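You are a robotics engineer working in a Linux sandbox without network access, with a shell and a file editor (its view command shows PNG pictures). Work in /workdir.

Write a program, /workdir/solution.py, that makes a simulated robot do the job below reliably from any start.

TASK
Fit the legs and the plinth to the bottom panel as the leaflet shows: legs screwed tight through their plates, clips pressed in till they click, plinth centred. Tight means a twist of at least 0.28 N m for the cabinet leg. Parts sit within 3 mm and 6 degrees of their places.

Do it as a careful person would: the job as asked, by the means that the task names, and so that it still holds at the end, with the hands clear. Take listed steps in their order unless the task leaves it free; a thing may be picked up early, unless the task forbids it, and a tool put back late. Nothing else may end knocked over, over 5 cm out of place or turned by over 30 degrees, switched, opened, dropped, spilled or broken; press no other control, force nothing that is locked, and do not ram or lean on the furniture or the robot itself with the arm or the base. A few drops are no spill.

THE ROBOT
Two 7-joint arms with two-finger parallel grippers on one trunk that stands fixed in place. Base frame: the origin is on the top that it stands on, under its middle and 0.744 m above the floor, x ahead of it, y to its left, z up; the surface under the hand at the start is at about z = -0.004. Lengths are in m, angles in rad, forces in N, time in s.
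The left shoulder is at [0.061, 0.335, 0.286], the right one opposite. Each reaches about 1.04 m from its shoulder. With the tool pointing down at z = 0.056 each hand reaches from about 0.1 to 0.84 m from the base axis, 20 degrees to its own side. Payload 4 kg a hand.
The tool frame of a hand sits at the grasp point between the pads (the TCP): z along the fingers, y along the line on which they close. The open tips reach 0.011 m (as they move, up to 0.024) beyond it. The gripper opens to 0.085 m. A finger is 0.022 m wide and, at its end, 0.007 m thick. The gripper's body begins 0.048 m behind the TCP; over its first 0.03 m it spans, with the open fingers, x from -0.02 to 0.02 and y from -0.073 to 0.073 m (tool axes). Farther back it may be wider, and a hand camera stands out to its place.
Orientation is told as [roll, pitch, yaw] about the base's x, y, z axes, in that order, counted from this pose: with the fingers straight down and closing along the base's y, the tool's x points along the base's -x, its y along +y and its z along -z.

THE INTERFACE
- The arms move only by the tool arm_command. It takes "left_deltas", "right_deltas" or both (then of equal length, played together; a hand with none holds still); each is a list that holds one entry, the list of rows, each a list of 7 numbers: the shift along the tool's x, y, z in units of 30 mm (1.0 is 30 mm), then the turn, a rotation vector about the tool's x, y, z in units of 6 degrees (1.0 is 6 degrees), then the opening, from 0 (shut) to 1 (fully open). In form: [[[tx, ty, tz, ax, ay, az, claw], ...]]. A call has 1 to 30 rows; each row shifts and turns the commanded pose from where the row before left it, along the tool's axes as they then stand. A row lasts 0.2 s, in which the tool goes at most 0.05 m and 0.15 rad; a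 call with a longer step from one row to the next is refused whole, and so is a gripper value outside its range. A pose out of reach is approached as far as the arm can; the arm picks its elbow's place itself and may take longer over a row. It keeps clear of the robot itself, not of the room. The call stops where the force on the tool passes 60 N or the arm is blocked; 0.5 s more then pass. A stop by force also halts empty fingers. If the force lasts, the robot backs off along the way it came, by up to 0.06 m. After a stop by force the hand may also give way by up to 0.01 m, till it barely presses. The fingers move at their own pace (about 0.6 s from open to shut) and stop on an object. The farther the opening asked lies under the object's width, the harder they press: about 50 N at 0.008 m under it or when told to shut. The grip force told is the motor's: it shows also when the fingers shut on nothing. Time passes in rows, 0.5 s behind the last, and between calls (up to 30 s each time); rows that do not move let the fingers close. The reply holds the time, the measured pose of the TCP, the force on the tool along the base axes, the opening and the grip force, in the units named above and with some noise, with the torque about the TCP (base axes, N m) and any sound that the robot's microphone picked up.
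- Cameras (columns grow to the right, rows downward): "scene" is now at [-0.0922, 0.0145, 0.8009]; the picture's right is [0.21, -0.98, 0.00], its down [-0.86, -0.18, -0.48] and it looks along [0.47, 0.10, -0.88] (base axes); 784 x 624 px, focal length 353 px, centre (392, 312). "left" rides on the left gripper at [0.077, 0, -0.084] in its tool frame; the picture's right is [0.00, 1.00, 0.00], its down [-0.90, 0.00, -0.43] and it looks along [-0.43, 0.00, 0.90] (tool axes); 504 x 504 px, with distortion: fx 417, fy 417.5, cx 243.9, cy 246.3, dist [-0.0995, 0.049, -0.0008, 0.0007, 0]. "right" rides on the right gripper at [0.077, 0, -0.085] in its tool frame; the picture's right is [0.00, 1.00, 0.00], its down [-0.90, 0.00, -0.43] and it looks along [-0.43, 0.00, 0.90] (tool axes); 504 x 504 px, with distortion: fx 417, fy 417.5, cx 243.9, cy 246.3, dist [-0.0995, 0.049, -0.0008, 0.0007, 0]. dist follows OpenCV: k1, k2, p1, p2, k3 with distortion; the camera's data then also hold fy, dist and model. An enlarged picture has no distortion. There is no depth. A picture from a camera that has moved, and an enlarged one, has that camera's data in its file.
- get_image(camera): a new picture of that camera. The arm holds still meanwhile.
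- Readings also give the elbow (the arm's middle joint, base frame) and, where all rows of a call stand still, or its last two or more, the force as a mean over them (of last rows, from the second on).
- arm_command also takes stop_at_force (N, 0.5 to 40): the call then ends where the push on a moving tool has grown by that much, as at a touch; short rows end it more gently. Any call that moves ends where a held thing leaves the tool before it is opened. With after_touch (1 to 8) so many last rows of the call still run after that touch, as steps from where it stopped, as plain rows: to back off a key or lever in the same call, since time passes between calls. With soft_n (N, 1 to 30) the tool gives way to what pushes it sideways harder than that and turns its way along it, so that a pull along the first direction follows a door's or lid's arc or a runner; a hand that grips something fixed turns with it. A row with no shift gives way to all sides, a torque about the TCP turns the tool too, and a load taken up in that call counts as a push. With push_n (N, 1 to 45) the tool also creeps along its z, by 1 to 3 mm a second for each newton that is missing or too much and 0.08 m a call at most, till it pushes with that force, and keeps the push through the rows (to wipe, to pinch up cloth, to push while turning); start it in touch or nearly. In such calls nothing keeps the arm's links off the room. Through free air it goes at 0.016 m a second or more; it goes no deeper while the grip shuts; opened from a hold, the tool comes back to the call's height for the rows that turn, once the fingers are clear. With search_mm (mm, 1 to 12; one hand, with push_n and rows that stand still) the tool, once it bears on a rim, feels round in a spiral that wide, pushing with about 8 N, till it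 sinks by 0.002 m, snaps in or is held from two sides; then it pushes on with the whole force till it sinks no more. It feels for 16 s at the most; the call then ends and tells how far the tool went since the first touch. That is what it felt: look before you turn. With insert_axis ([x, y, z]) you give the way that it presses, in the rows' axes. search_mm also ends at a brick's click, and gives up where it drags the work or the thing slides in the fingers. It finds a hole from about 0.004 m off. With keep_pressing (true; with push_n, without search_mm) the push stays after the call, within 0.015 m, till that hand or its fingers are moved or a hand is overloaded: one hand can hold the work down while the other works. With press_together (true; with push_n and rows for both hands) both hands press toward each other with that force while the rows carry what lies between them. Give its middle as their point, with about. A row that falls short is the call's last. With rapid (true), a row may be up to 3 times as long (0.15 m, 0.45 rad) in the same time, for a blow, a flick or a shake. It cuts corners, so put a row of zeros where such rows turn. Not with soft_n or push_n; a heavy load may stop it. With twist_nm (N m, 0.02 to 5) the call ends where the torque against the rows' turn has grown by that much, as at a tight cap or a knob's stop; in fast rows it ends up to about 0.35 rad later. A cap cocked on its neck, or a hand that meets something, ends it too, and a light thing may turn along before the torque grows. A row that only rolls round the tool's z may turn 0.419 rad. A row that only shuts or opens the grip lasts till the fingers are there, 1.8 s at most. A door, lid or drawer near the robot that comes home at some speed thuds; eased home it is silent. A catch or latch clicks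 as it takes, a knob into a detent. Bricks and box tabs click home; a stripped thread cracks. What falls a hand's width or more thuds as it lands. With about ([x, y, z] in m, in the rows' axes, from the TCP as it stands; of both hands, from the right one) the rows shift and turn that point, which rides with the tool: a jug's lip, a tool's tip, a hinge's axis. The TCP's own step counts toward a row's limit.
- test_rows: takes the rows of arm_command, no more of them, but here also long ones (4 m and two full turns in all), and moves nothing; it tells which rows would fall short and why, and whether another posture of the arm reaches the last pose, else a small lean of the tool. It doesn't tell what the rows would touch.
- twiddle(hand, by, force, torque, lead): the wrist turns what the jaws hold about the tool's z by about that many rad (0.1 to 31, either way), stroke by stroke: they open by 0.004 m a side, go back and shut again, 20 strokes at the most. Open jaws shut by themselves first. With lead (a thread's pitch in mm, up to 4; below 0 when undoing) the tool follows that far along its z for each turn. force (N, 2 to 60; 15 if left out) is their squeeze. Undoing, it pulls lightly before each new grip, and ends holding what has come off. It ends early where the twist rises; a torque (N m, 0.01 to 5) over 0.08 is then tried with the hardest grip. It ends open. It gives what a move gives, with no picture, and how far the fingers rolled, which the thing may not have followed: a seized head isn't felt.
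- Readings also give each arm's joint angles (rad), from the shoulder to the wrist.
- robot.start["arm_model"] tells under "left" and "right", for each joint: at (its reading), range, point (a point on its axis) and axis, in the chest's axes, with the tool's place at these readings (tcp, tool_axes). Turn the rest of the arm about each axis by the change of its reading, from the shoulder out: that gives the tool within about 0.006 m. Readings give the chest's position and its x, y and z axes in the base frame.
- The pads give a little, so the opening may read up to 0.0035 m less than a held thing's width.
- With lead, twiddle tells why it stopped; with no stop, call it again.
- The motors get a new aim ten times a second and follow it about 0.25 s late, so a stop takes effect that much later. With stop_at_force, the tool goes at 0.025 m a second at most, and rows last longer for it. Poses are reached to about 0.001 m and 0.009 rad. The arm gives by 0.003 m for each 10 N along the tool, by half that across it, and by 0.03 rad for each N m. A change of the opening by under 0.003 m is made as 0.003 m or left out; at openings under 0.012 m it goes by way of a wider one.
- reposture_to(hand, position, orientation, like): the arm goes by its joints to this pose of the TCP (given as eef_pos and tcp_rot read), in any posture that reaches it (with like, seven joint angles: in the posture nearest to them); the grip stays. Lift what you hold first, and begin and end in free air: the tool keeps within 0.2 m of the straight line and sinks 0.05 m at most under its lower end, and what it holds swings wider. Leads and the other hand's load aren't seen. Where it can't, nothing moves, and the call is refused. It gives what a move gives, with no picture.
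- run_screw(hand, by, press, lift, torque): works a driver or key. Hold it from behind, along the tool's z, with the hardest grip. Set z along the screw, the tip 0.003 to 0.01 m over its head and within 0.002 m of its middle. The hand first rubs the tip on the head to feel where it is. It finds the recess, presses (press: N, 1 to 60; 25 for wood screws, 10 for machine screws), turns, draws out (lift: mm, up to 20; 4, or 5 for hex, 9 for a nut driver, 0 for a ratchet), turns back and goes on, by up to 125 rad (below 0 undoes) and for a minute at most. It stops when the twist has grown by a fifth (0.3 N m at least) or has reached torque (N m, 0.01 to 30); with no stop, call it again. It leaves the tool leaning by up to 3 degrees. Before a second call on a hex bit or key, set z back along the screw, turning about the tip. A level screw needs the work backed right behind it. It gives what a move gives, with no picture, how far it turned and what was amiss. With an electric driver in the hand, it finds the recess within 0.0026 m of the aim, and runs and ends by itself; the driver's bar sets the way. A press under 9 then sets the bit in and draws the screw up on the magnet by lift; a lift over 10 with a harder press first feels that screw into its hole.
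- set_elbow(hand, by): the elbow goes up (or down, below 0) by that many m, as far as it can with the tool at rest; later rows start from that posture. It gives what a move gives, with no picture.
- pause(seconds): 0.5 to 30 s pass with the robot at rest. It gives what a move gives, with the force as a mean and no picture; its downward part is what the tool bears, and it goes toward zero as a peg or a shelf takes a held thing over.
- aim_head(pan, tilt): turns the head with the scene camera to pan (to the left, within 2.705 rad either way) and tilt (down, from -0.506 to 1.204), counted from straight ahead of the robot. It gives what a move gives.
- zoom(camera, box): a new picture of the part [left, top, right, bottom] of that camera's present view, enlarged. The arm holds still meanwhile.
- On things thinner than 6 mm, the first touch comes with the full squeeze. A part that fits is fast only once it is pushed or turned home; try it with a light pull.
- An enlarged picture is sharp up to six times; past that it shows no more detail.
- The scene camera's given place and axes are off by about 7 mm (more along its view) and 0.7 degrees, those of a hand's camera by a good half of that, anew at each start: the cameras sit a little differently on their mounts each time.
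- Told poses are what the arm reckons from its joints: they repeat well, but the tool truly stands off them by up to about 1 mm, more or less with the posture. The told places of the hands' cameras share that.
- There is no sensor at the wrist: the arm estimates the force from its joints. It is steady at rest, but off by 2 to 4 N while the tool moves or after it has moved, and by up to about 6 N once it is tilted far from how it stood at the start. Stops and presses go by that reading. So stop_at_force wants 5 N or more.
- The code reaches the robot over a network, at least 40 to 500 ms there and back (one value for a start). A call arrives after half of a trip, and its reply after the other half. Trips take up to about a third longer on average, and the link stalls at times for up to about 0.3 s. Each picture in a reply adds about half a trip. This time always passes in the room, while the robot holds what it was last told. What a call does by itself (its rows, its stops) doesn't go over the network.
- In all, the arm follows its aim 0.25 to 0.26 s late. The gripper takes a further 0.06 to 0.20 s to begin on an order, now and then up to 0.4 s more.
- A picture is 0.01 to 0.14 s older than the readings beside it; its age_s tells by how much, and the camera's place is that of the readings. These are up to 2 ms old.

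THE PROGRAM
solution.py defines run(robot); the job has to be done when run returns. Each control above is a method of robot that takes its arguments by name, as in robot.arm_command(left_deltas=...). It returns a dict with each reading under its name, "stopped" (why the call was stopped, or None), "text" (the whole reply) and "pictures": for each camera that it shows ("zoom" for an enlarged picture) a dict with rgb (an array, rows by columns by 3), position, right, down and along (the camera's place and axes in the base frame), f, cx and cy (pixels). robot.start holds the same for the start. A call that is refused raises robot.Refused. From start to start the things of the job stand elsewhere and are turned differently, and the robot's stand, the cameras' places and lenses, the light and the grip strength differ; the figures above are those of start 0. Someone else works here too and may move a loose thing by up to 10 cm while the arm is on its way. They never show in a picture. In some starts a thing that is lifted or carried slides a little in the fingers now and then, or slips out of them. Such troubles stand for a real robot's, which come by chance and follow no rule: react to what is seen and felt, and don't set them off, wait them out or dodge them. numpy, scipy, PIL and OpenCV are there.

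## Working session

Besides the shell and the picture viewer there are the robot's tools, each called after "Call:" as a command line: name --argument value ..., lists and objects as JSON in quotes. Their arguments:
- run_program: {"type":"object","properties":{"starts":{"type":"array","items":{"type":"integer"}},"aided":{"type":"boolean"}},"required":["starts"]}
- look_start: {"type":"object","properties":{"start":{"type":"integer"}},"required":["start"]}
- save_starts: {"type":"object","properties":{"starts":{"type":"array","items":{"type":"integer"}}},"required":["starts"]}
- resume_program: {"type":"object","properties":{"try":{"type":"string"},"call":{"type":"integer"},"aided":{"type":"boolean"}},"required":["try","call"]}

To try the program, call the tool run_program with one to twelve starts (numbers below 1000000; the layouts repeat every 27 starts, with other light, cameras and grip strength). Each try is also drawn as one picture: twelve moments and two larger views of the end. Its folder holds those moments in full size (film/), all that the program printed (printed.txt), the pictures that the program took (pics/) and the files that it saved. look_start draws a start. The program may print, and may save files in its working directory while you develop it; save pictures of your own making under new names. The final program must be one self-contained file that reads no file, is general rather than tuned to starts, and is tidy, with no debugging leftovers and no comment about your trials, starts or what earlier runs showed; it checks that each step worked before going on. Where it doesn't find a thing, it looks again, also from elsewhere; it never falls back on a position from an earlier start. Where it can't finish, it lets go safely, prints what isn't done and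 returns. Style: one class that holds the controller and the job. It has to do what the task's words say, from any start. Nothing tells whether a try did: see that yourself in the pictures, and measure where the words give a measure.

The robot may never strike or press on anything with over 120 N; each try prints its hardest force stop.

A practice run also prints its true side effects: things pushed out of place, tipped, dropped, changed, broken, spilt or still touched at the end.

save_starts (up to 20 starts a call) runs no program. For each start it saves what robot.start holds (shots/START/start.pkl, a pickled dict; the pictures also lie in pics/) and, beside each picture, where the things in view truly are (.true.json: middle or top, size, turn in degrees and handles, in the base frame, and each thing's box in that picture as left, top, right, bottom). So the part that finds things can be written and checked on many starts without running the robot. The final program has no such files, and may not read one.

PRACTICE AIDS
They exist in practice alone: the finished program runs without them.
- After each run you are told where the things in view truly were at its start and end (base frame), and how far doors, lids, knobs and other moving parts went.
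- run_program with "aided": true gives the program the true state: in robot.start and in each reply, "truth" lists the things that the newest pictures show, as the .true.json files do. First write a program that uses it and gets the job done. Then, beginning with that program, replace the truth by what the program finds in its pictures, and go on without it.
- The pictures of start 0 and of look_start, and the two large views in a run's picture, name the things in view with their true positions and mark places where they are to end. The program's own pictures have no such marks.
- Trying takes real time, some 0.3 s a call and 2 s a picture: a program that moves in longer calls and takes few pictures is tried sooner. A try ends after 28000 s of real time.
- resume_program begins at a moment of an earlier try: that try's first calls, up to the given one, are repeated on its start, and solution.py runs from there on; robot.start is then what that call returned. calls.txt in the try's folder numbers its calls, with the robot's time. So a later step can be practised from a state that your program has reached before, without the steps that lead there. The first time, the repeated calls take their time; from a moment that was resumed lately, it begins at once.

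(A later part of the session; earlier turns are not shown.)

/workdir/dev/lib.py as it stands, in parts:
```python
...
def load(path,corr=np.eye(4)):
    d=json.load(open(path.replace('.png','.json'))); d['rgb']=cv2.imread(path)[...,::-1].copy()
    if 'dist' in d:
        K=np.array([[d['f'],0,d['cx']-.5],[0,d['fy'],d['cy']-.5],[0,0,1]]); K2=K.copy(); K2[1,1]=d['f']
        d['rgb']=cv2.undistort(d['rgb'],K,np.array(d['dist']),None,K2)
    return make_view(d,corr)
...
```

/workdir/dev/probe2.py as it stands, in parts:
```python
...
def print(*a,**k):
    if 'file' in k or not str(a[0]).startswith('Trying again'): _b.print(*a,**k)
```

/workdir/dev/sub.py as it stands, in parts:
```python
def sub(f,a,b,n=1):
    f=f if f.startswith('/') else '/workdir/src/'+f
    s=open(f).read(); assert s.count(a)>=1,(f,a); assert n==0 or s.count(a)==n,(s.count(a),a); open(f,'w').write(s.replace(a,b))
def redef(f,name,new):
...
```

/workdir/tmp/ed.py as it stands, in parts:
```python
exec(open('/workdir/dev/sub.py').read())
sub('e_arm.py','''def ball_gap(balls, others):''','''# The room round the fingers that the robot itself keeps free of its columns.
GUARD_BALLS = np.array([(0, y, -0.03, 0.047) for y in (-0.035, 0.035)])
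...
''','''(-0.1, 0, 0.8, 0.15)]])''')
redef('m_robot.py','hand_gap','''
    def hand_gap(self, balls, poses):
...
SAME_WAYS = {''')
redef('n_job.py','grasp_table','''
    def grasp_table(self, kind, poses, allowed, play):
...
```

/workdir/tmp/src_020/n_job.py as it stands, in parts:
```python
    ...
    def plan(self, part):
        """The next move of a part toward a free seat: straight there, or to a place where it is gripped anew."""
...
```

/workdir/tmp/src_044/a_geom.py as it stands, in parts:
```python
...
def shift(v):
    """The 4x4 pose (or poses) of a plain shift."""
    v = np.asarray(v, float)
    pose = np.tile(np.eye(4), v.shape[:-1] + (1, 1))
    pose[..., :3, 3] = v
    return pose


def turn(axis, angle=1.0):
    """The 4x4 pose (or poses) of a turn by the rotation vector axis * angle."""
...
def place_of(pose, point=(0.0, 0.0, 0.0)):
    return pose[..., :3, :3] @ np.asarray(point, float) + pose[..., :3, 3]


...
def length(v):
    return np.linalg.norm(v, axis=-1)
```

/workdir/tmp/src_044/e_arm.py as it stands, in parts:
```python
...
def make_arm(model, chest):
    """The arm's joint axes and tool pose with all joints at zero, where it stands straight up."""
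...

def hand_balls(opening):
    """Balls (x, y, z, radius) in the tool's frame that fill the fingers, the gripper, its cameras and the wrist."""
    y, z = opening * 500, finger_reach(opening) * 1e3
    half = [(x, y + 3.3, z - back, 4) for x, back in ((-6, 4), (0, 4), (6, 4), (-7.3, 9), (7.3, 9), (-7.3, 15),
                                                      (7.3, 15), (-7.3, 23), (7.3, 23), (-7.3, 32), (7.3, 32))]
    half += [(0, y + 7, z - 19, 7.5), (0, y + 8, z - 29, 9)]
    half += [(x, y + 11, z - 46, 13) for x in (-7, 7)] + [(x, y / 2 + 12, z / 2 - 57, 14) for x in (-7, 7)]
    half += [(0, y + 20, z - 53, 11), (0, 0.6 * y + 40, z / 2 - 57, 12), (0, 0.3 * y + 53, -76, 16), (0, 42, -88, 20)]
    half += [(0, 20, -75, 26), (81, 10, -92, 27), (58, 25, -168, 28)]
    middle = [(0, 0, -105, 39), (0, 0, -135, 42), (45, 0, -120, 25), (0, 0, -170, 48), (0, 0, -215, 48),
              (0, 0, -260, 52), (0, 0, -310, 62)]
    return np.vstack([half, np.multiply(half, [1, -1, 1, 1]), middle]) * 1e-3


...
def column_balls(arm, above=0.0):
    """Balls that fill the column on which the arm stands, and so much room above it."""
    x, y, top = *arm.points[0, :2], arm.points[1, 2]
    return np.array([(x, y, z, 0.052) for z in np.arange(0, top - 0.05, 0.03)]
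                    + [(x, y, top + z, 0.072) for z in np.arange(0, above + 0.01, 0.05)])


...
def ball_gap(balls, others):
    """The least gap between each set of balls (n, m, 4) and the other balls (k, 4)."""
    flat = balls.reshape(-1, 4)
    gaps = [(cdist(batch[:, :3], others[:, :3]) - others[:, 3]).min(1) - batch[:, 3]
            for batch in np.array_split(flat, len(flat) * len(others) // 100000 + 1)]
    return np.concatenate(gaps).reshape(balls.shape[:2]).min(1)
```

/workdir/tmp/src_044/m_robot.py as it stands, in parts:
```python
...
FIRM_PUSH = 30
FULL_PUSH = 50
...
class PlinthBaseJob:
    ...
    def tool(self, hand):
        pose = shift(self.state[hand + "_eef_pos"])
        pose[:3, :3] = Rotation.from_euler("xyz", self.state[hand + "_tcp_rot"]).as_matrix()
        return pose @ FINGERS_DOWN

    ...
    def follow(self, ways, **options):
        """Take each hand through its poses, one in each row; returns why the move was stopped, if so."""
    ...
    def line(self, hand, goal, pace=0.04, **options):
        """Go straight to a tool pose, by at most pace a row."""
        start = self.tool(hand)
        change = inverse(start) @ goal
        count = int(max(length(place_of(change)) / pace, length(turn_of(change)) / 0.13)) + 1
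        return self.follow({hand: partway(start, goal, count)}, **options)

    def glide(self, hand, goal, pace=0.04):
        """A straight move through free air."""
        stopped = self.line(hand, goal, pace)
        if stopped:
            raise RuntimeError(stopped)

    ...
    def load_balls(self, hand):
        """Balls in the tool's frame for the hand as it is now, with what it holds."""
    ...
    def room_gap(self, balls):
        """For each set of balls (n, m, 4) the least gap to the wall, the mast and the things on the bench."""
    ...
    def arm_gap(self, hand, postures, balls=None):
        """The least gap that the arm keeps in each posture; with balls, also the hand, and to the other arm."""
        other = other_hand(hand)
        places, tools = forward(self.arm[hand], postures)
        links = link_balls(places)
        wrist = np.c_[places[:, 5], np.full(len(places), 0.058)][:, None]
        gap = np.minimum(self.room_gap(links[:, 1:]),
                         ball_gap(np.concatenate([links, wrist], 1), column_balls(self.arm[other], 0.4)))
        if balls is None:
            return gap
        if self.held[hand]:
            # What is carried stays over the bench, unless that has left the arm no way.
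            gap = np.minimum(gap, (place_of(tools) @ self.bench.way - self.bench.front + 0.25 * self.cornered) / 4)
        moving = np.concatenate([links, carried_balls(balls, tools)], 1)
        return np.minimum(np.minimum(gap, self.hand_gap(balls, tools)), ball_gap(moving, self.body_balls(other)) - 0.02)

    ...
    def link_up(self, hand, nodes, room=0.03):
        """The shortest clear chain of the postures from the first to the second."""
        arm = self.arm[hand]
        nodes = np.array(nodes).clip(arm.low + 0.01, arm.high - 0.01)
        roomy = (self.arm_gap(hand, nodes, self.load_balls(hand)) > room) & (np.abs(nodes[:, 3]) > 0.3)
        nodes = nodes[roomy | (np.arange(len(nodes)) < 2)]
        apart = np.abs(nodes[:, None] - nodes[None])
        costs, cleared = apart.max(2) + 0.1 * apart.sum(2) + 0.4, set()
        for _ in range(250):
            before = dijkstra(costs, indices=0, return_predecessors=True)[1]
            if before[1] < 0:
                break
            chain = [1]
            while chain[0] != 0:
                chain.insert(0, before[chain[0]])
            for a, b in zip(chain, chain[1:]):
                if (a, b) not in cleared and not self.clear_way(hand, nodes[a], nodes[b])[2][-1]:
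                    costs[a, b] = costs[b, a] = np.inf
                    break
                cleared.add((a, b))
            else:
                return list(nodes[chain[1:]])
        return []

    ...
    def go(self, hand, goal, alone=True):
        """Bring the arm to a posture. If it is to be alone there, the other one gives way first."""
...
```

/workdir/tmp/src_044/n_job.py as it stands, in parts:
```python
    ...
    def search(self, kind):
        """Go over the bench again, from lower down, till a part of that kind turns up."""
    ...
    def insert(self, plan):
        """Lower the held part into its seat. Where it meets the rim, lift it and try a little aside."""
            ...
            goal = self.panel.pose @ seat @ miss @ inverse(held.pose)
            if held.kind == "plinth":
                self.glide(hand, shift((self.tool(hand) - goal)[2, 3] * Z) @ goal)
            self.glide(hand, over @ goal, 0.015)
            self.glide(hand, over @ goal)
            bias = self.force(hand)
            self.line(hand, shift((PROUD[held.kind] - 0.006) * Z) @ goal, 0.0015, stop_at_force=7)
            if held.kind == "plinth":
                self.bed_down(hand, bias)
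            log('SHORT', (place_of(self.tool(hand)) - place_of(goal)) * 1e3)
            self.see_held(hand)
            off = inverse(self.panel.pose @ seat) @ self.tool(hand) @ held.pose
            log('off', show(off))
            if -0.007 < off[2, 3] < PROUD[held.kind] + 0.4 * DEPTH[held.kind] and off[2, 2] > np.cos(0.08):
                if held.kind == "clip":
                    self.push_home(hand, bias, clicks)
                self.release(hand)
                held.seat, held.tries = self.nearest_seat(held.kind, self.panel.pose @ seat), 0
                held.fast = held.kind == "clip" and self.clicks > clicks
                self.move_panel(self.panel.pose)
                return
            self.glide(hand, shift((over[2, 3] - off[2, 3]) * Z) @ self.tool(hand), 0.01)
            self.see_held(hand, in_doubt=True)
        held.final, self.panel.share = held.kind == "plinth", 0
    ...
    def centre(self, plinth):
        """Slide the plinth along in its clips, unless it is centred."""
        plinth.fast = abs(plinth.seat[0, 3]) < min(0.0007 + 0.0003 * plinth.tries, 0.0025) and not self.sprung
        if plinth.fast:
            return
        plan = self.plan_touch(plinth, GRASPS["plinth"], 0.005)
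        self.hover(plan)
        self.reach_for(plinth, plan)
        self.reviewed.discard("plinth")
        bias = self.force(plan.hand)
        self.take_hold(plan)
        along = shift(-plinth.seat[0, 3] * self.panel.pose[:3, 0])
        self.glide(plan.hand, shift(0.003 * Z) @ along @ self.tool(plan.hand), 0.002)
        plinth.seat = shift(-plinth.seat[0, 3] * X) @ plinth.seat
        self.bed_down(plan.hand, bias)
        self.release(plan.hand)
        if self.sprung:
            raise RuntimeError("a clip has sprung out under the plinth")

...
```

View /workdir/tmp/a.png

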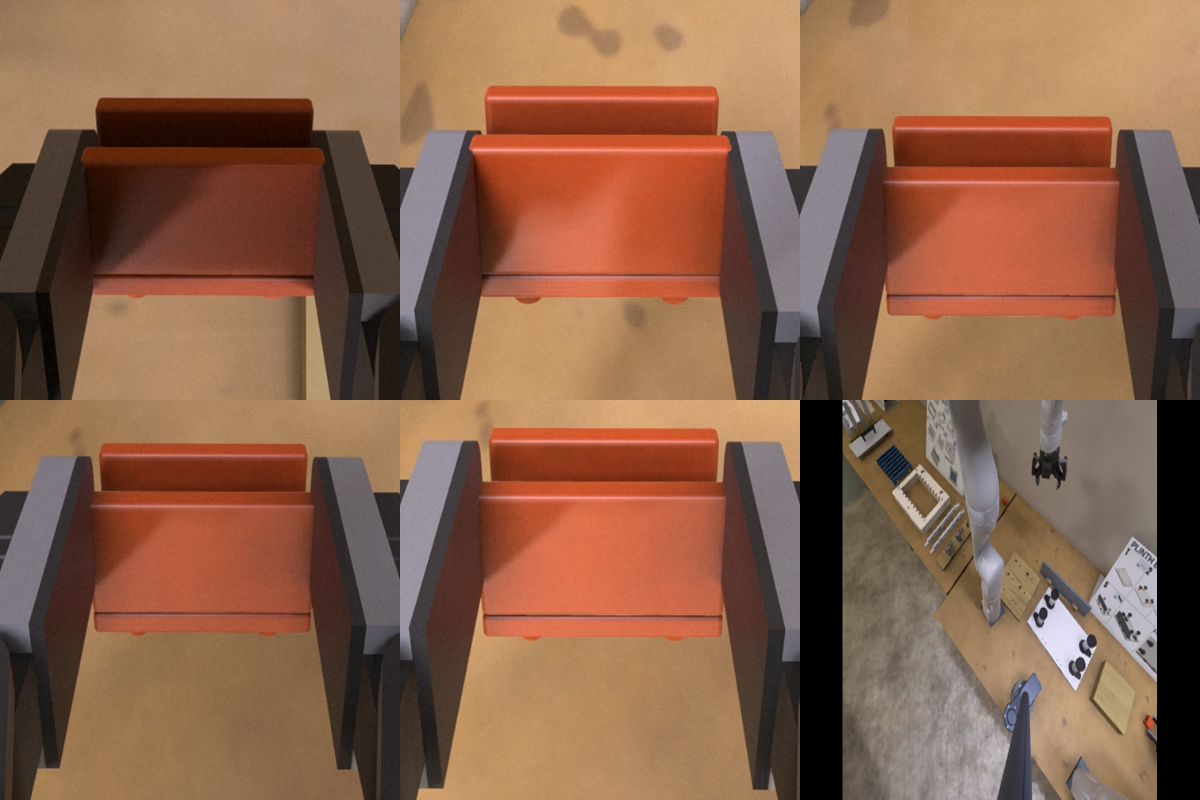

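View /workdir/runs/044_start91/film/10_1566s.png

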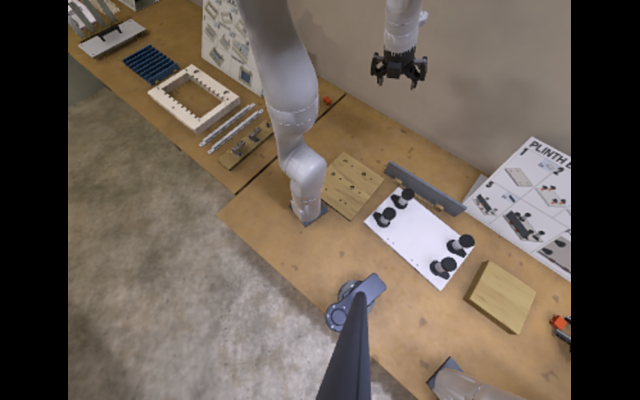

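```bash
cd /workdir && cat dev/lib.py | head -60; cat > dev/t80.py <<'E'
import sys,glob,re,pickle,numpy as np
sys.path.insert(0,'dev'); 
exec(open('src/a_geom.py').read()); 
for f in ('b_shapes','c_vision','d_room','e_arm'): exec(open(f'src/{f}.py').read())
st=pickle.load(open('shots/0/start.pkl','rb'))
arm=make_arm(st['arm_model']['left'],shift(st['chest position']))
def jac(arm,Q):
    pose=np.tile(np.eye(4),(len(Q),1,1)); cols=[]; P=[];A=[]
    for point,axis,angle in zip(arm.points,arm.axes,Q.T):
        P.append(place_of(pose,point)); A.append(pose[:,:3,:3]@axis)
        pose=pose@(shift(point)@turn(axis,angle)@shift(-point))
    t=place_of(pose@arm.tool)
    return np.stack([np.c_[np.cross(a,t-p),0.3*a] for a,p in zip(A,P)],2)
def sv(Q): return np.linalg.svd(jac(arm,Q),compute_uv=False)[:,-1]
rows=[]
for f in sorted(glob.glob('runs/0[34]*/trace.txt')):
    last={}
    for l in open(f):
        m=re.search(r'#(\d+) .*reposture (.) p.* F \[([^\]]*)\].* q \[([^\]]*)\]',l)
        if m:
            q=np.array(m[4].split(),float); F=np.linalg.norm(np.array(m[3].split(','),float))
            if len(q)==7:
                rows.append((f[5:-10],int(m[1]),q,F,'STOP' in l,last.get(m[2]) ))
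                last[m[2]]=(int(m[1]),q)
Q=np.array([r[2] for r in rows]); s=sv(Q); F=np.array([r[3] for r in rows])
print(len(Q),np.percentile(s,[0.1,1,5,20,50]))
for k in np.argsort(s)[:25]: print(rows[k][0],rows[k][1],Q[k],'%.4f %.1f'%(s[k],F[k]),rows[k][4])
print('force')
for k in np.argsort(-F)[:12]: print(rows[k][0],rows[k][1],Q[k],'%.4f %.1f'%(s[k],F[k]),rows[k][4])
for lo,hi in zip([0,.005,.01,.02,.03,.05],[.005,.01,.02,.03,.05,1]):
    m=(s>=lo)&(s<hi); print(lo,hi,m.sum(),F[m].mean().round(2),F[m].max().round(1))
ps=[]
for r in rows:
    if r[5] and r[5][0]>=r[1]-2: ps.append((sv(np.linspace(r[5][1],r[2],41))[3:-3].min(),r[4],r[3]))
ps=np.array(ps); print(len(ps),[(t,(ps[:,0]<t).sum(),ps[ps[:,0]<t,1].sum()) for t in (.003,.005,.01,.02)])
E
export OMP_NUM_THREADS=1; python3 dev/t80.py
```

```text
import glob,json,pickle,sys,time,os
_S=''.join(open(_f).read() for _f in sorted(glob.glob('/workdir/src/*.py'))); open('/workdir/tmp/all.py','w').write(_S)
exec(compile(_S,'/workdir/tmp/all.py','exec'))
np.set_printoptions(precision=4,suppress=True,linewidth=170)
def load(path,corr=np.eye(4)):
    d=json.load(open(path.replace('.png','.json'))); d['rgb']=cv2.imread(path)[...,::-1].copy()
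    if 'dist' in d:
        K=np.array([[d['f'],0,d['cx']-.5],[0,d['fy'],d['cy']-.5],[0,0,1]]); K2=K.copy(); K2[1,1]=d['f']
        d['rgb']=cv2.undistort(d['rgb'],K,np.array(d['dist']),None,K2)
    return make_view(d,corr)
def draw(view,items,k=1):
    im=cv2.resize(np.ascontiguousarray(view.rgb[...,::-1]),None,fx=k,fy=k,interpolation=cv2.INTER_CUBIC)
    for shape,pose in items:
        idx,px,n,o=drawn_edges(shape,pose,view)
        for p,oo in zip(px,o): cv2.circle(im,tuple(int(v) for v in np.round(((p+.5)*k-.5)*16)),14,(0,255,0) if oo else (255,255,0),-1,cv2.LINE_AA,4)
    return im
def sheet(ims,cols,out='/workdir/tmp/a.png',size=None):
    if size: ims=[cv2.resize(i,None,fx=size/max(i.shape[:2]),fy=size/max(i.shape[:2]),interpolation=cv2.INTER_AREA) for i in ims]
    H=max(i.shape[0] for i in ims); W=max(i.shape[1] for i in ims)
    ims=[cv2.copyMakeBorder(i,0,H-i.shape[0],0,W-i.shape[1],0) for i in ims]
    while len(ims)%cols: ims.append(np.zeros_like(ims[0]))
    cv2.imwrite(out,np.vstack([np.hstack(ims[k:k+cols]) for k in range(0,len(ims),cols)]))
def show(T): return 'p=%s r=%s'%(np.round(place_of(T)*1e3,2),np.round(np.degrees(turn_of(T)),2))
M0=shift([0.0767,-0.0005,-0.0833]); M0[:3,:3]=np.c_[[0,1,0],unit(np.array([-0.9025,0,-0.4307])),unit(np.array([-0.4307,0,0.9025]))]
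def records(run):
    run=run if run.startswith('/') else '/workdir/runs/'+run
    f=open(run+'/views.pkl','rb'); out=[]
    while True:
        try: d=pickle.load(f)
        except (EOFError,pickle.UnpicklingError): return out
        d['run']=run; out.append(d)
def unpack(d):
    v=load(d['run']+'/'+d['file'])
    for a,b in d.items(): setattr(v,a,b)
    v.blind=cv2.imdecode(d['blind'],0); return v
def offline(d):
    "a job object in the state of a recorded view"
    s=int(d['run'].split('start')[-1])%27
    j=PlinthBaseJob(SimpleNamespace(start=pickle.load(open(f'/workdir/shots/{s}/start.pkl','rb'))))
    j.state.update(d['state']); j.bench=d['bench']; j.top=d['top']; j.mount=d['mount']; j.told_mount=d['told']
    j.things=[SimpleNamespace(**p) for p in d['parts']]; j.held={h:(SimpleNamespace(**x) if x else None) for h,x in d['held'].items()}
    return j
KIND={'bottom panel':'panel','leg plate':'plate','cabinet leg':'leg','plinth clip':'clip','plinth board':'plinth'}
def centre_of(kind): c=SHAPES[kind].corners; return (c.min(0)+c.max(0))/2
def upright_truth(t): k=KIND[t['name']]; return shift(t['centre'])@turn(Z,np.radians(t['yaw']))@shift(-centre_of(k))
DATA=sorted([os.path.basename(r) for r in glob.glob('/workdir/runs/01[012]_start*') if not r.endswith(('010_start0','011_start23'))],key=lambda r:int(r.split('start')[1]))
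def scans_of(run):
    R=records(run)[9:]; S=[[unpack(d) for d in R[i:i+3]] for i in range(0,len(R)-2,3)]
    return [s for s in S if s[0].pose[2,3]>0.36],[s for s in S if s[0].pose[2,3]<=0.36],R[0]['bench'],all_truth(run)
def map_image(H,bench,u,truth=(),k=330):
    g=np.moveaxis(np.mgrid[0:int(0.8*k),0:int(1.5*k)],0,-1)/k
    P=(bench.back-g[...,:1])*bench.way+(u+0.75-g[...,1:])*bench.along
    im=cv2.applyColorMap((np.sqrt(H[cell_of(P)].clip(0)/0.28)*255).astype(np.uint8),cv2.COLORMAP_TURBO)
    for t in truth:
        c=np.array(t['centre'])
        if KIND.get(t['name']) in('plate','leg','clip'): cv2.circle(im,(int((u+0.75-c@bench.along)*k),int((bench.back-c@bench.way)*k)),3,(255,255,255),1)
    return im
def all_truth(run):
    tr=pickle.load(open('/workdir/runs/'+run+'/truth.pkl','rb')) if os.path.exists('/workdir/runs/'+run+'/truth.pkl') else []
    for f in glob.glob('/workdir/shots/%d/pics/*.true.json'%(int(run.split('start')[1])%27)): tr+=json.load(open(f))['things']
6134 [0.00640783 0.02834459 0.04910797 0.07890984 0.11020042]
031_start27 120 [ 1.18 -0.07  1.04  0.06  0.   -0.48 -1.51] 0.0010 3.5 False
031_start27 54 [ 0.62  0.25  2.79  0.05  0.3  -1.38 -2.53] 0.0037 1.8 False
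031_start53 732 [ 1.45  0.   -0.16  2.22  0.38  0.04  0.18] 0.0038 4.2 False
044_start91 795 [ 0.05 -0.02 -0.33  2.52 -0.09 -0.04  0.79] 0.0045 9.6 False
044_start91 804 [-0.12 -0.04 -0.29  2.48 -0.12  0.01  0.74] 0.0053 5.1 True
031_start27 53 [ 0.71  0.07  1.42  0.22  0.04 -0.53 -0.94] 0.0055 4.0 False
044_start91 801 [-0.04 -0.04 -0.3   2.52 -0.17 -0.04  0.78] 0.0063 4.6 True
044_start91 809 [-0.2  -0.05 -0.32  2.47 -0.09  0.02  0.71] 0.0069 1.5 True
042_start95 769 [ 1.4   0.08  0.05  0.82 -0.35  0.03  0.34] 0.0096 3.9 False
044_start91 796 [ 0.1   0.07 -0.43  2.5  -0.11 -0.08  0.75] 0.0120 37.6 True
042_start95 753 [ 1.16  0.59 -0.19  1.86 -1.32 -0.01 -0.18] 0.0130 2.3 False
043_start100 399 [ 0.25  0.17  0.04  2.34 -0.94 -0.07  0.04] 0.0130 0.9 False
031_start27 55 [ 0.01  0.12  2.33  0.39  0.42 -0.6  -1.99] 0.0168 2.9 True
038_start86 406 [ 0.36  0.29  0.18  2.35 -0.97  0.08  0.46] 0.0194 2.6 False
044_start84 241 [ 0.19 -0.01 -0.17  1.88 -0.44  0.21  0.98] 0.0205 3.5 False
042_start88 366 [ 0.74  0.19 -0.05  1.72  0.42  0.01  2.2 ] 0.0213 4.5 False
032_start35 733 [ 2.31  0.   -0.36  0.35  0.13  1.15  0.97] 0.0216 2.8 False
031_start51 336 [ 1.6  -0.03 -0.05  0.22  0.56  0.83 -0.22] 0.0228 5.4 False
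038_start68 364 [ 0.94  0.51 -0.08  1.6  -1.54  0.24  0.46] 0.0237 3.1 False
038_start75 311 [ 1.23  0.21  0.03  1.67 -0.14  0.01 -0.48] 0.0256 3.6 False
031_start51 269 [ 2.26 -0.09 -0.08  0.39 -0.12  0.32 -0.53] 0.0269 6.0 False
043_start108 274 [ 2.32 -0.09 -0.05  0.39 -0.13  0.31  2.55] 0.0269 5.9 False
033_start79 686 [ 2.28 -0.09 -0.05  0.38 -0.16  0.32 -0.7 ] 0.0270 6.8 False
042_start95 320 [ 1.19  0.53  0.09  1.6  -1.21  0.19 -0.15] 0.0272 3.9 False
032_start35 751 [ 2.37 -0.09 -0.02  0.38 -0.07  0.31  0.99] 0.0274 2.8 False
force
044_start91 796 [ 0.1   0.07 -0.43  2.5  -0.11 -0.08  0.75] 0.0120 37.6 True
032_start28 761 [ 2.31 -0.1  -0.06  0.39 -0.12  0.31 -2.09] 0.0281 10.5 False
032_start28 738 [ 2.37 -0.1  -0.02  0.41 -0.12  0.29 -2.05] 0.0279 10.5 False
032_start28 797 [ 1.1  -0.1  -0.02  0.4  -0.04  0.3  -0.62] 0.0285 10.0 False
044_start91 795 [ 0.05 -0.02 -0.33  2.52 -0.09 -0.04  0.79] 0.0045 9.6 False
032_start28 798 [ 2.42 -0.1  -0.02  0.4   0.    0.3  -0.65] 0.0286 9.0 False
032_start28 823 [ 1.95 -0.35 -0.07  0.64  0.2   0.8  -0.72] 0.0606 9.0 False
044_start90 307 [ 0.25  0.6  -0.2   1.59  1.09  1.52  1.97] 0.1304 8.6 False
031_start51 686 [-0.12  1.   -0.02  1.97 -1.26  1.42 -1.22] 0.1329 8.3 False
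032_start28 762 [ 1.66 -0.11 -0.03  0.74 -0.09  0.58 -2.09] 0.0469 8.0 False
033_start79 718 [ 2.52 -0.5   0.02  0.58 -0.09  0.93 -0.6 ] 0.0551 7.7 False
031_start51 312 [ 0.07  1.05 -0.79  1.36 -0.88  0.91  0.84] 0.0935 7.7 False
0 0.005 4 4.76 9.6
0.005 0.01 5 3.81 5.1
0.01 0.02 5 9.25 37.6
0.02 0.03 89 4.37 10.5
0.03 0.05 221 2.99 8.0
0.05 1 5810 2.06 9.0
1529 [(0.003, np.int64(2), np.float64(0.0)), (0.005, np.int64(5), np.float64(1.0)), (0.01, np.int64(9), np.float64(2.0)), (0.02, np.int64(16), np.float64(2.0))]
```

```bash
cd /workdir && cat dev/sub.py; cat > tmp/e1.py <<'E'
exec(open('dev/sub.py').read())
sub('e_arm.py','''def hand_balls(opening):''','''def nimbleness(angles):
    """About how far each posture is from one in which axes line up; there the arm loses a freedom and may shake."""
    sin, cos = np.sin(angles.T), np.cos(angles.T)
    return np.min([np.hypot(sin[5], sin[1] * cos[4]), np.hypot(sin[1], cos[2]), np.abs(sin[3])], 0)


def hand_balls(opening):''')
sub('m_robot.py','''        gap = np.minimum(self.room_gap(links[:, 1:]),
                         ball_gap(np.concatenate([links, wrist], 1), column_balls(self.arm[other], 0.4)))''','''        gap = np.min([self.room_gap(links[:, 1:]), 0.11 * nimbleness(postures),
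                      ball_gap(np.concatenate([links, wrist], 1), column_balls(self.arm[other], 0.4))], 0)''')
sub('m_robot.py','''        roomy = (self.arm_gap(hand, nodes, self.load_balls(hand)) > room) & (np.abs(nodes[:, 3]) > 0.3)
''','''        roomy = self.arm_gap(hand, nodes, self.load_balls(hand)) > room
''')
E
python3 tmp/e1.py; grep -n "^CHECKPOINT" runs/044_start90/trace.txt | tail -14; ./tr.sh 044_start90 903 999 170 | tail -120
```

```text
def sub(f,a,b,n=1):
    f=f if f.startswith('/') else '/workdir/src/'+f
    s=open(f).read(); assert s.count(a)>=1,(f,a); assert n==0 or s.count(a)==n,(s.count(a),a); open(f,'w').write(s.replace(a,b))
def redef(f,name,new):
    "replace a whole def (top-level or method) by new text"
    import re
    f=f if f.startswith('/') else '/workdir/src/'+f
    L=open(f).read().split('\n')
    i=[k for k,l in enumerate(L) if re.match(r'\s*def '+name+r'\(',l)]; assert len(i)==1,(name,i); i=i[0]
    ind=len(L[i])-len(L[i].lstrip()); j=i+1
    while j<len(L) and (not L[j].strip() or len(L[j])-len(L[j].lstrip())>ind): j+=1
    while not L[j-1].strip(): j-=1
    new=new.strip('\n')
    if not new:
        while j<len(L) and not L[j].strip(): j+=1
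    open(f,'w').write('\n'.join(L[:i]+(new.split('\n') if new else [])+L[j:]))
1249:CHECKPOINT 836 clip
1277:CHECKPOINT 853 clip
1299:CHECKPOINT 866 clip
1327:CHECKPOINT 883 plinth
1354:CHECKPOINT 899 plinth
1382:CHECKPOINT 917 plinth
1396:CHECKPOINT 924 plinth
1417:CHECKPOINT 940 plinth
1431:CHECKPOINT 947 plinth
1452:CHECKPOINT 963 plinth
1466:CHECKPOINT 970 plinth
1487:CHECKPOINT 986 plinth
1501:CHECKPOINT 993 plinth
1508:CHECKPOINT 993 end
```

```bash
cd /workdir && ./tr.sh 044_start90 899 993 150 | grep -v "^view"; cat src/g_grasps.py | grep -n -i "plinth"; grep -n "def fit_ends" -A28 src/f_find.py
```

```text
CHECKPOINT 899 plinth
in hand p=(0.0 0.2 1.1) r=(-0.3 1.7 0.1) 0.85
in hand p=(0.0 0.1 -0.1) r=(-0.1 -0.1 -0.2) 0.87
#904  r p [0.3593 -0.0945 0.198] F [-0.5 -2.1 -2.3] w 0.0099 64.9   
panel p=(0.0 -0.6 0.5) r=(0.0 -0.0 0.0) 0.71
#906  r p [0.392 -0.0993 0.1974] F [-2.6 -1.8 -1.1] w 0.0099 64.2   
#907  r p [0.392 -0.0997 0.1185] F [-1.7 -1.6 -0.2] w 0.0099 64.9   
#908  r p [0.392 -0.0997 0.1187] F [-1.7 -1.6 -0.2] w 0.0099 64.9   
#909  r p [0.3921 -0.0982 0.0921] F [-2.2 -2.0 0.0] w 0.0099 64.9 s7 STOP 
#910  r p [0.3919 -0.098 0.092] F [-2.3 -2.2 5.1] w 0.0099 64.8   
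#911  r p [0.3919 -0.0986 0.0916] F [-4.2 -3.6 12.4] w 0.0099 64.9   
#912  r p [0.392 -0.0988 0.0914] F [-6.1 -5.4 21.2] w 0.0099 64.7   
#913  r p [0.3918 -0.0986 0.0914] F [-4.3 -6.4 28.2] w 0.0099 64.4   
#914  r p [0.3918 -0.0983 0.0912] F [-3.7 -2.9 31.2] w 0.0099 64.4   
SHORT [ 0.1627  1.01   -2.1358]
in hand p=(-0.0 0.1 0.1) r=(-0.1 -0.1 0.1) 0.78
off p=(-1.9 -0.1 -2.1) r=(-0.0 0.6 0.1)
#916  r p [0.3916 -0.0985 0.0908] F [-0.5 -2.3 -1.0] w 0.0169 0.0   
#917  r p [0.3882 -0.1015 0.1516] F [-1.0 -1.1 -1.6] w 0.0169 0.1   
CHECKPOINT 917 plinth
#919  r p [0.3004 -0.1312 0.2805] F [-1.8 0.0 0.6] w 0.0853 0.0   
#921  r p [0.3438 -0.1065 0.2783] F [-3.7 -0.5 1.0] w 0.0853 0.0   
#923  r p [0.2748 -0.0878 0.277] F [-0.8 -0.9 1.2] w 0.0853 0.1   
panel p=(0.1 -0.3 0.5) r=(-0.0 0.0 -0.0) 0.74
review plinth p=(0.0 0.5 -0.0) r=(-0.0 -0.0 -0.1) 0.50
ends p=(-1.6 0.5 -0.0) r=(-0.0 -0.0 -0.1) 0.70
CHECKPOINT 924 plinth
#925  r p [0.2756 -0.0885 0.2769] F [-0.8 -0.7 1.1] w 0.0203 0.0   
before grasp p=(0.0 -0.6 -0.0) r=(0.0 -0.0 0.1) 0.76
#928  r p [0.3909 -0.1004 0.1298] F [-1.6 -2.1 -0.4] w 0.0203 0.0   
before grasp p=(0.0 -0.8 -0.0) r=(0.0 -0.0 0.1) 0.67
#930  r p [0.3923 -0.0998 0.0944] F [-1.3 -1.7 0.8] w 0.0203 0.0 s9  
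#931  r p [0.3922 -0.0998 0.0946] F [-1.8 -1.7 1.0] w 0.0099 64.8   
#932  r p [0.3925 -0.1008 0.0972] F [-3.4 -1.3 -2.1] w 0.0099 64.9   
#933  r p [0.3922 -0.1011 0.0945] F [-2.6 -1.8 2.0] w 0.0099 64.6   
#934  r p [0.3921 -0.1007 0.0945] F [-2.4 -2.3 8.5] w 0.0099 64.4   
#935  r p [0.3922 -0.0998 0.0946] F [-3.9 -0.7 14.6] w 0.0099 64.5   
#936  r p [0.3922 -0.0997 0.0945] F [-4.4 -4.3 23.0] w 0.0099 64.8   
#937  r p [0.3922 -0.0996 0.0945] F [-5.1 -4.1 30.0] w 0.0099 64.8   
#938  r p [0.392 -0.0996 0.0945] F [-3.2 -2.8 31.3] w 0.0099 64.5   
#939  r p [0.3919 -0.0995 0.0945] F [-1.7 -1.6 -0.2] w 0.0169 0.1   
#940  r p [0.388 -0.1021 0.1538] F [-1.7 -3.2 -1.7] w 0.0169 0.1   
CHECKPOINT 940 plinth
#942  r p [0.3012 -0.1313 0.2806] F [-1.2 -0.6 -0.2] w 0.0853 0.1   
#944  r p [0.3447 -0.1057 0.2789] F [-3.6 -1.6 1.3] w 0.0853 0.0   
#946  r p [0.2754 -0.0886 0.2774] F [-1.6 -0.5 1.0] w 0.0853 0.1   
panel p=(0.1 -0.6 0.4) r=(-0.0 0.0 0.0) 0.80
review plinth p=(0.0 -0.4 -0.0) r=(0.0 -0.0 0.0) 0.59
ends p=(-1.8 -0.4 -0.0) r=(0.0 -0.0 0.0) 0.76
CHECKPOINT 947 plinth
#948  r p [0.2755 -0.0886 0.2772] F [-1.4 -0.4 0.8] w 0.0203 0.1   
before grasp p=(0.0 -0.4 -0.0) r=(0.0 0.0 0.0) 0.79
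#951  r p [0.3924 -0.0997 0.131] F [-2.5 -1.9 0.7] w 0.0203 0.1   
before grasp p=(0.0 -0.7 -0.0) r=(0.0 0.0 0.1) 0.60
#953  r p [0.3926 -0.0997 0.0948] F [-2.6 -2.1 1.2] w 0.0203 0.0 s9  
#954  r p [0.3924 -0.0997 0.0946] F [-3.0 -1.8 0.8] w 0.0099 64.8   
#955  r p [0.3925 -0.1016 0.0975] F [-2.5 -1.7 -2.4] w 0.0099 64.3   
#956  r p [0.3922 -0.101 0.0946] F [-2.7 -2.1 -0.8] w 0.0099 64.6   
#957  r p [0.3921 -0.1008 0.0944] F [-4.4 -2.8 8.5] w 0.0099 64.8   
#958  r p [0.3924 -0.1004 0.0946] F [-4.3 -1.8 15.0] w 0.0099 64.5   
#959  r p [0.3928 -0.0999 0.0945] F [-5.4 -2.6 18.2] w 0.0099 64.4   
#960  r p [0.3925 -0.0993 0.0944] F [-4.2 -3.7 26.6] w 0.0099 64.7   
#961  r p [0.3925 -0.0993 0.0944] F [-4.7 -2.8 33.0] w 0.0099 64.1   
#962  r p [0.3924 -0.0992 0.0944] F [-2.2 -2.2 -0.3] w 0.0169 0.0   
#963  r p [0.3898 -0.1013 0.1528] F [-1.3 -2.3 -3.3] w 0.0169 0.0   
CHECKPOINT 963 plinth
#965  r p [0.3013 -0.1312 0.2815] F [-1.5 -0.8 0.5] w 0.0853 0.0   
#967  r p [0.3453 -0.1056 0.2793] F [-3.6 -0.9 1.4] w 0.0853 0.1   
#969  r p [0.2754 -0.0889 0.278] F [-0.5 -1.8 0.6] w 0.0853 0.1   
panel p=(0.5 -0.4 -0.3) r=(-0.0 0.0 0.1) 0.83
review plinth p=(0.0 0.2 -0.0) r=(0.0 -0.0 -0.0) 0.61
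ends p=(-2.1 0.2 -0.0) r=(0.0 -0.0 -0.0) 0.74
CHECKPOINT 970 plinth
#971  r p [0.2756 -0.0888 0.278] F [-0.5 -1.9 0.7] w 0.02 0.0   
before grasp p=(0.0 -0.6 -0.0) r=(0.0 -0.0 0.0) 0.80
#974  r p [0.3931 -0.099 0.1297] F [-1.2 -1.4 0.5] w 0.02 0.0   
before grasp p=(0.0 -0.6 -0.0) r=(0.0 -0.0 -0.0) 0.77
#976  r p [0.3932 -0.0995 0.0949] F [-1.0 -2.7 1.3] w 0.02 0.1 s9  
#977  r p [0.3932 -0.0996 0.0948] F [-0.9 -2.7 1.5] w 0.0099 64.8   
#978  r p [0.3928 -0.1014 0.0974] F [-1.0 -1.9 -1.2] w 0.0099 64.2   
#979  r p [0.393 -0.1012 0.0949] F [-1.5 -2.7 2.5] w 0.0099 64.6   
#980  r p [0.3931 -0.1009 0.0949] F [-3.5 -4.5 9.5] w 0.0099 64.7   
#981  r p [0.3931 -0.1007 0.0949] F [-4.2 -5.9 18.7] w 0.0099 64.8   
#982  r p [0.3932 -0.1004 0.0948] F [-4.5 -4.6 22.1] w 0.0099 64.9   
#983  r p [0.393 -0.1005 0.0947] F [-3.3 -3.5 27.7] w 0.0099 64.8   
#984  r p [0.393 -0.1005 0.0947] F [-3.8 -3.4 37.4] w 0.0099 65.0   
#985  r p [0.3928 -0.1005 0.0946] F [-0.9 -2.0 -0.4] w 0.0169 0.0   
#986  r p [0.3898 -0.1032 0.1526] F [-1.8 -2.4 -1.3] w 0.0169 0.0   
CHECKPOINT 986 plinth
#988  r p [0.3023 -0.1311 0.2808] F [-1.1 0.4 1.3] w 0.0853 0.1   
#990  r p [0.3457 -0.1055 0.2788] F [-3.2 -1.3 1.1] w 0.0853 0.1   
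#992  r p [0.2762 -0.0884 0.2774] F [-1.1 -1.0 1.2] w 0.0853 0.0   
panel p=(-0.4 -0.1 -0.0) r=(-0.0 0.0 -0.2) 0.78
review plinth p=(-0.0 0.0 -0.0) r=(0.0 -0.0 0.0) 0.56
ends p=(-1.5 0.0 -0.0) r=(0.0 -0.0 0.0) 0.72
CHECKPOINT 993 plinth
32:    "plinth": make_grasps(
48:             "clip": turn(Z, [0, np.pi]), "plinth": turn(Z, [0, np.pi])}
50:         "clip": shift(CLIP_SEATS), "plinth": shift([CLIP_SEATS.mean(0) + 0.004 * Z])}
52:DEPTH = {"plate": 0.008, "leg": 0.032, "clip": 0.007, "plinth": 0.02}
53:PROUD = {"plate": 0.0, "leg": 0.004, "clip": 0.001, "plinth": 0.0}
57:          "clip": [*turn(Z, [0, 0]), *AROUND], "plinth": shift(np.outer([0, 1, -1, 2, -2, 3, -3, 4, -4], 0.0007 * Y))}
217:def fit_ends(pose, views):
218-    """The plinth's pose, slid along its length to where its ends are seen; and the share of their edges."""
219-    ends = ends_of(SHAPES["plinth"])
220-    found, share = max((fit_pose(ends, guess, views, (3, 2, 1.5, 1.5), slack_in(guess, *SLIDING))
221-                        for guess in pose @ shift(grid(0.05, 0, 0, step=0.003))),
222-                       key=lambda fit: fit[1] - 4 * length(place_of(fit[0] - pose)))
223-    found = fit_pose(ends, found, views, (1, 1, 1), slack_in(found, *SLIDING))[0]
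224-    return pose @ shift(place_of(inverse(pose) @ found) * X), share
225-
226-
227-def polish(part, views):
228-    """Fit the part again from poses round the one found, for as long as that gives a better fit."""
229-    for _ in range(3):
230-        pivot, sight = middle(part), unit(middle(part) - place_of(views[0].pose))
231-        ways = np.array([X, -X, Y, -Y, 2 * sight, -2 * sight])
232-        nudges = [*turn(0.2 * unit(ways)), *shift(0.004 * ways)]
233-        best = max((fit_part(part.kind, shift(pivot) @ nudge @ shift(-pivot) @ part.pose, views, 3) for nudge in nudges),
234-                   key=lambda other: other.merit)
235-        if best.merit < part.merit + 0.015:
236-            break
237-        part = best
238-    return part
239-
240-
241-def prepared(view, bench, things):
242-    """The view with the maps that the search for parts needs."""
243-    zoom = min(1.0, place_of(view.pose)[2] / view.f / 0.0012)
244-    return SimpleNamespace(**vars(view), zoom=zoom, suits=colour_maps(view, bench, things),
245-                           edges=edge_maps(scaled(view.colour, zoom)))
```

```bash
cd /workdir && cat > tmp/e2.py <<'E'
exec(open('dev/sub.py').read())
redef('n_job.py','push_home','''
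    def push_home(self, hand, bias, clicks, full=FULL_PUSH, abreast=None):
        """Press down, harder and harder, till there is a further click or the full force is reached.

        The tool gives way to the sides; if it is to stay abreast of a pose, only across the panel's length.
        """
        along = self.panel.pose[:3, 0]
        for steps_left in reversed(range(8)):
            force = self.force(hand) - bias
            if self.clicks > clicks or force[2] > full:
                return
            step = 0.0003 * force * [1, 1, 0] - min(0.0035, 0.0004 * (full + 3 - force[2])) * Z
            if abreast is not None:
                step += along * ((place_of(abreast - self.tool(hand)) * bool(steps_left) - step) @ along)
            if not steps_left:
                # A stretched arm gives so far that it would count as blocked in a pause: it does the rest in one go.
                self.line(hand, shift(12 * step) @ self.tool(hand), length(step),
                          stop_at_force=float(np.clip(full - force[2], 5, 40)))
            elif self.follow({hand: shift([step / 2, step]) @ self.tool(hand)}):
                return
''')
redef('n_job.py','bed_down','''
    def bed_down(self, hand, bias, goal):
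        """Press the plinth on to the floors of its clips, and harder if one of them has sprung out."""
        self.push_home(hand, bias, self.clicks, FIRM_PUSH, goal)
        if self.sprung:
            self.push_home(hand, bias, self.clicks, FULL_PUSH, goal)
''')
sub('n_job.py','''                self.bed_down(hand, bias)
''','''                self.bed_down(hand, bias, goal)
''')
sub('n_job.py','''        along = shift(-plinth.seat[0, 3] * self.panel.pose[:3, 0])
        self.glide(plan.hand, shift(0.003 * Z) @ along @ self.tool(plan.hand), 0.002)
''','''        goal = shift(-plinth.seat[0, 3] * self.panel.pose[:3, 0]) @ self.tool(plan.hand)
        self.glide(plan.hand, shift(0.003 * Z) @ goal, 0.002)
''')
sub('n_job.py','self.bed_down(plan.hand, bias)','self.bed_down(plan.hand, bias, goal)')
sub('n_job.py','min(0.0007 + 0.0003 * plinth.tries, 0.0025)','min(0.0008 + 0.00015 * plinth.tries, 0.0022)')
E
python3 tmp/e2.py; ./build.sh dev/trace.py dev/full.py; cat dev/full.py; wc -l dev/trace.py; cp -r src tmp/src_045
python3 -c "
for s in range(109,136): print(s,s%27,end='; ')"
```

```text
def run(robot):
    j=PlinthBaseJob(robot); j.work(); checkpoint(j,'end'); evaluate(j)
import builtins as _b
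def print(*a,**k):
    if 'file' in k or not str(a[0]).startswith('Trying again'): _b.print(*a,**k)
72 dev/trace.py
109 1; 110 2; 111 3; 112 4; 113 5; 114 6; 115 7; 116 8; 117 9; 118 10; 119 11; 120 12; 121 13; 122 14; 123 15; 124 16; 125 17; 126 18; 127 19; 128 20; 129 21; 130 22; 131 23; 132 24; 133 25; 134 26; 135 0; 
```

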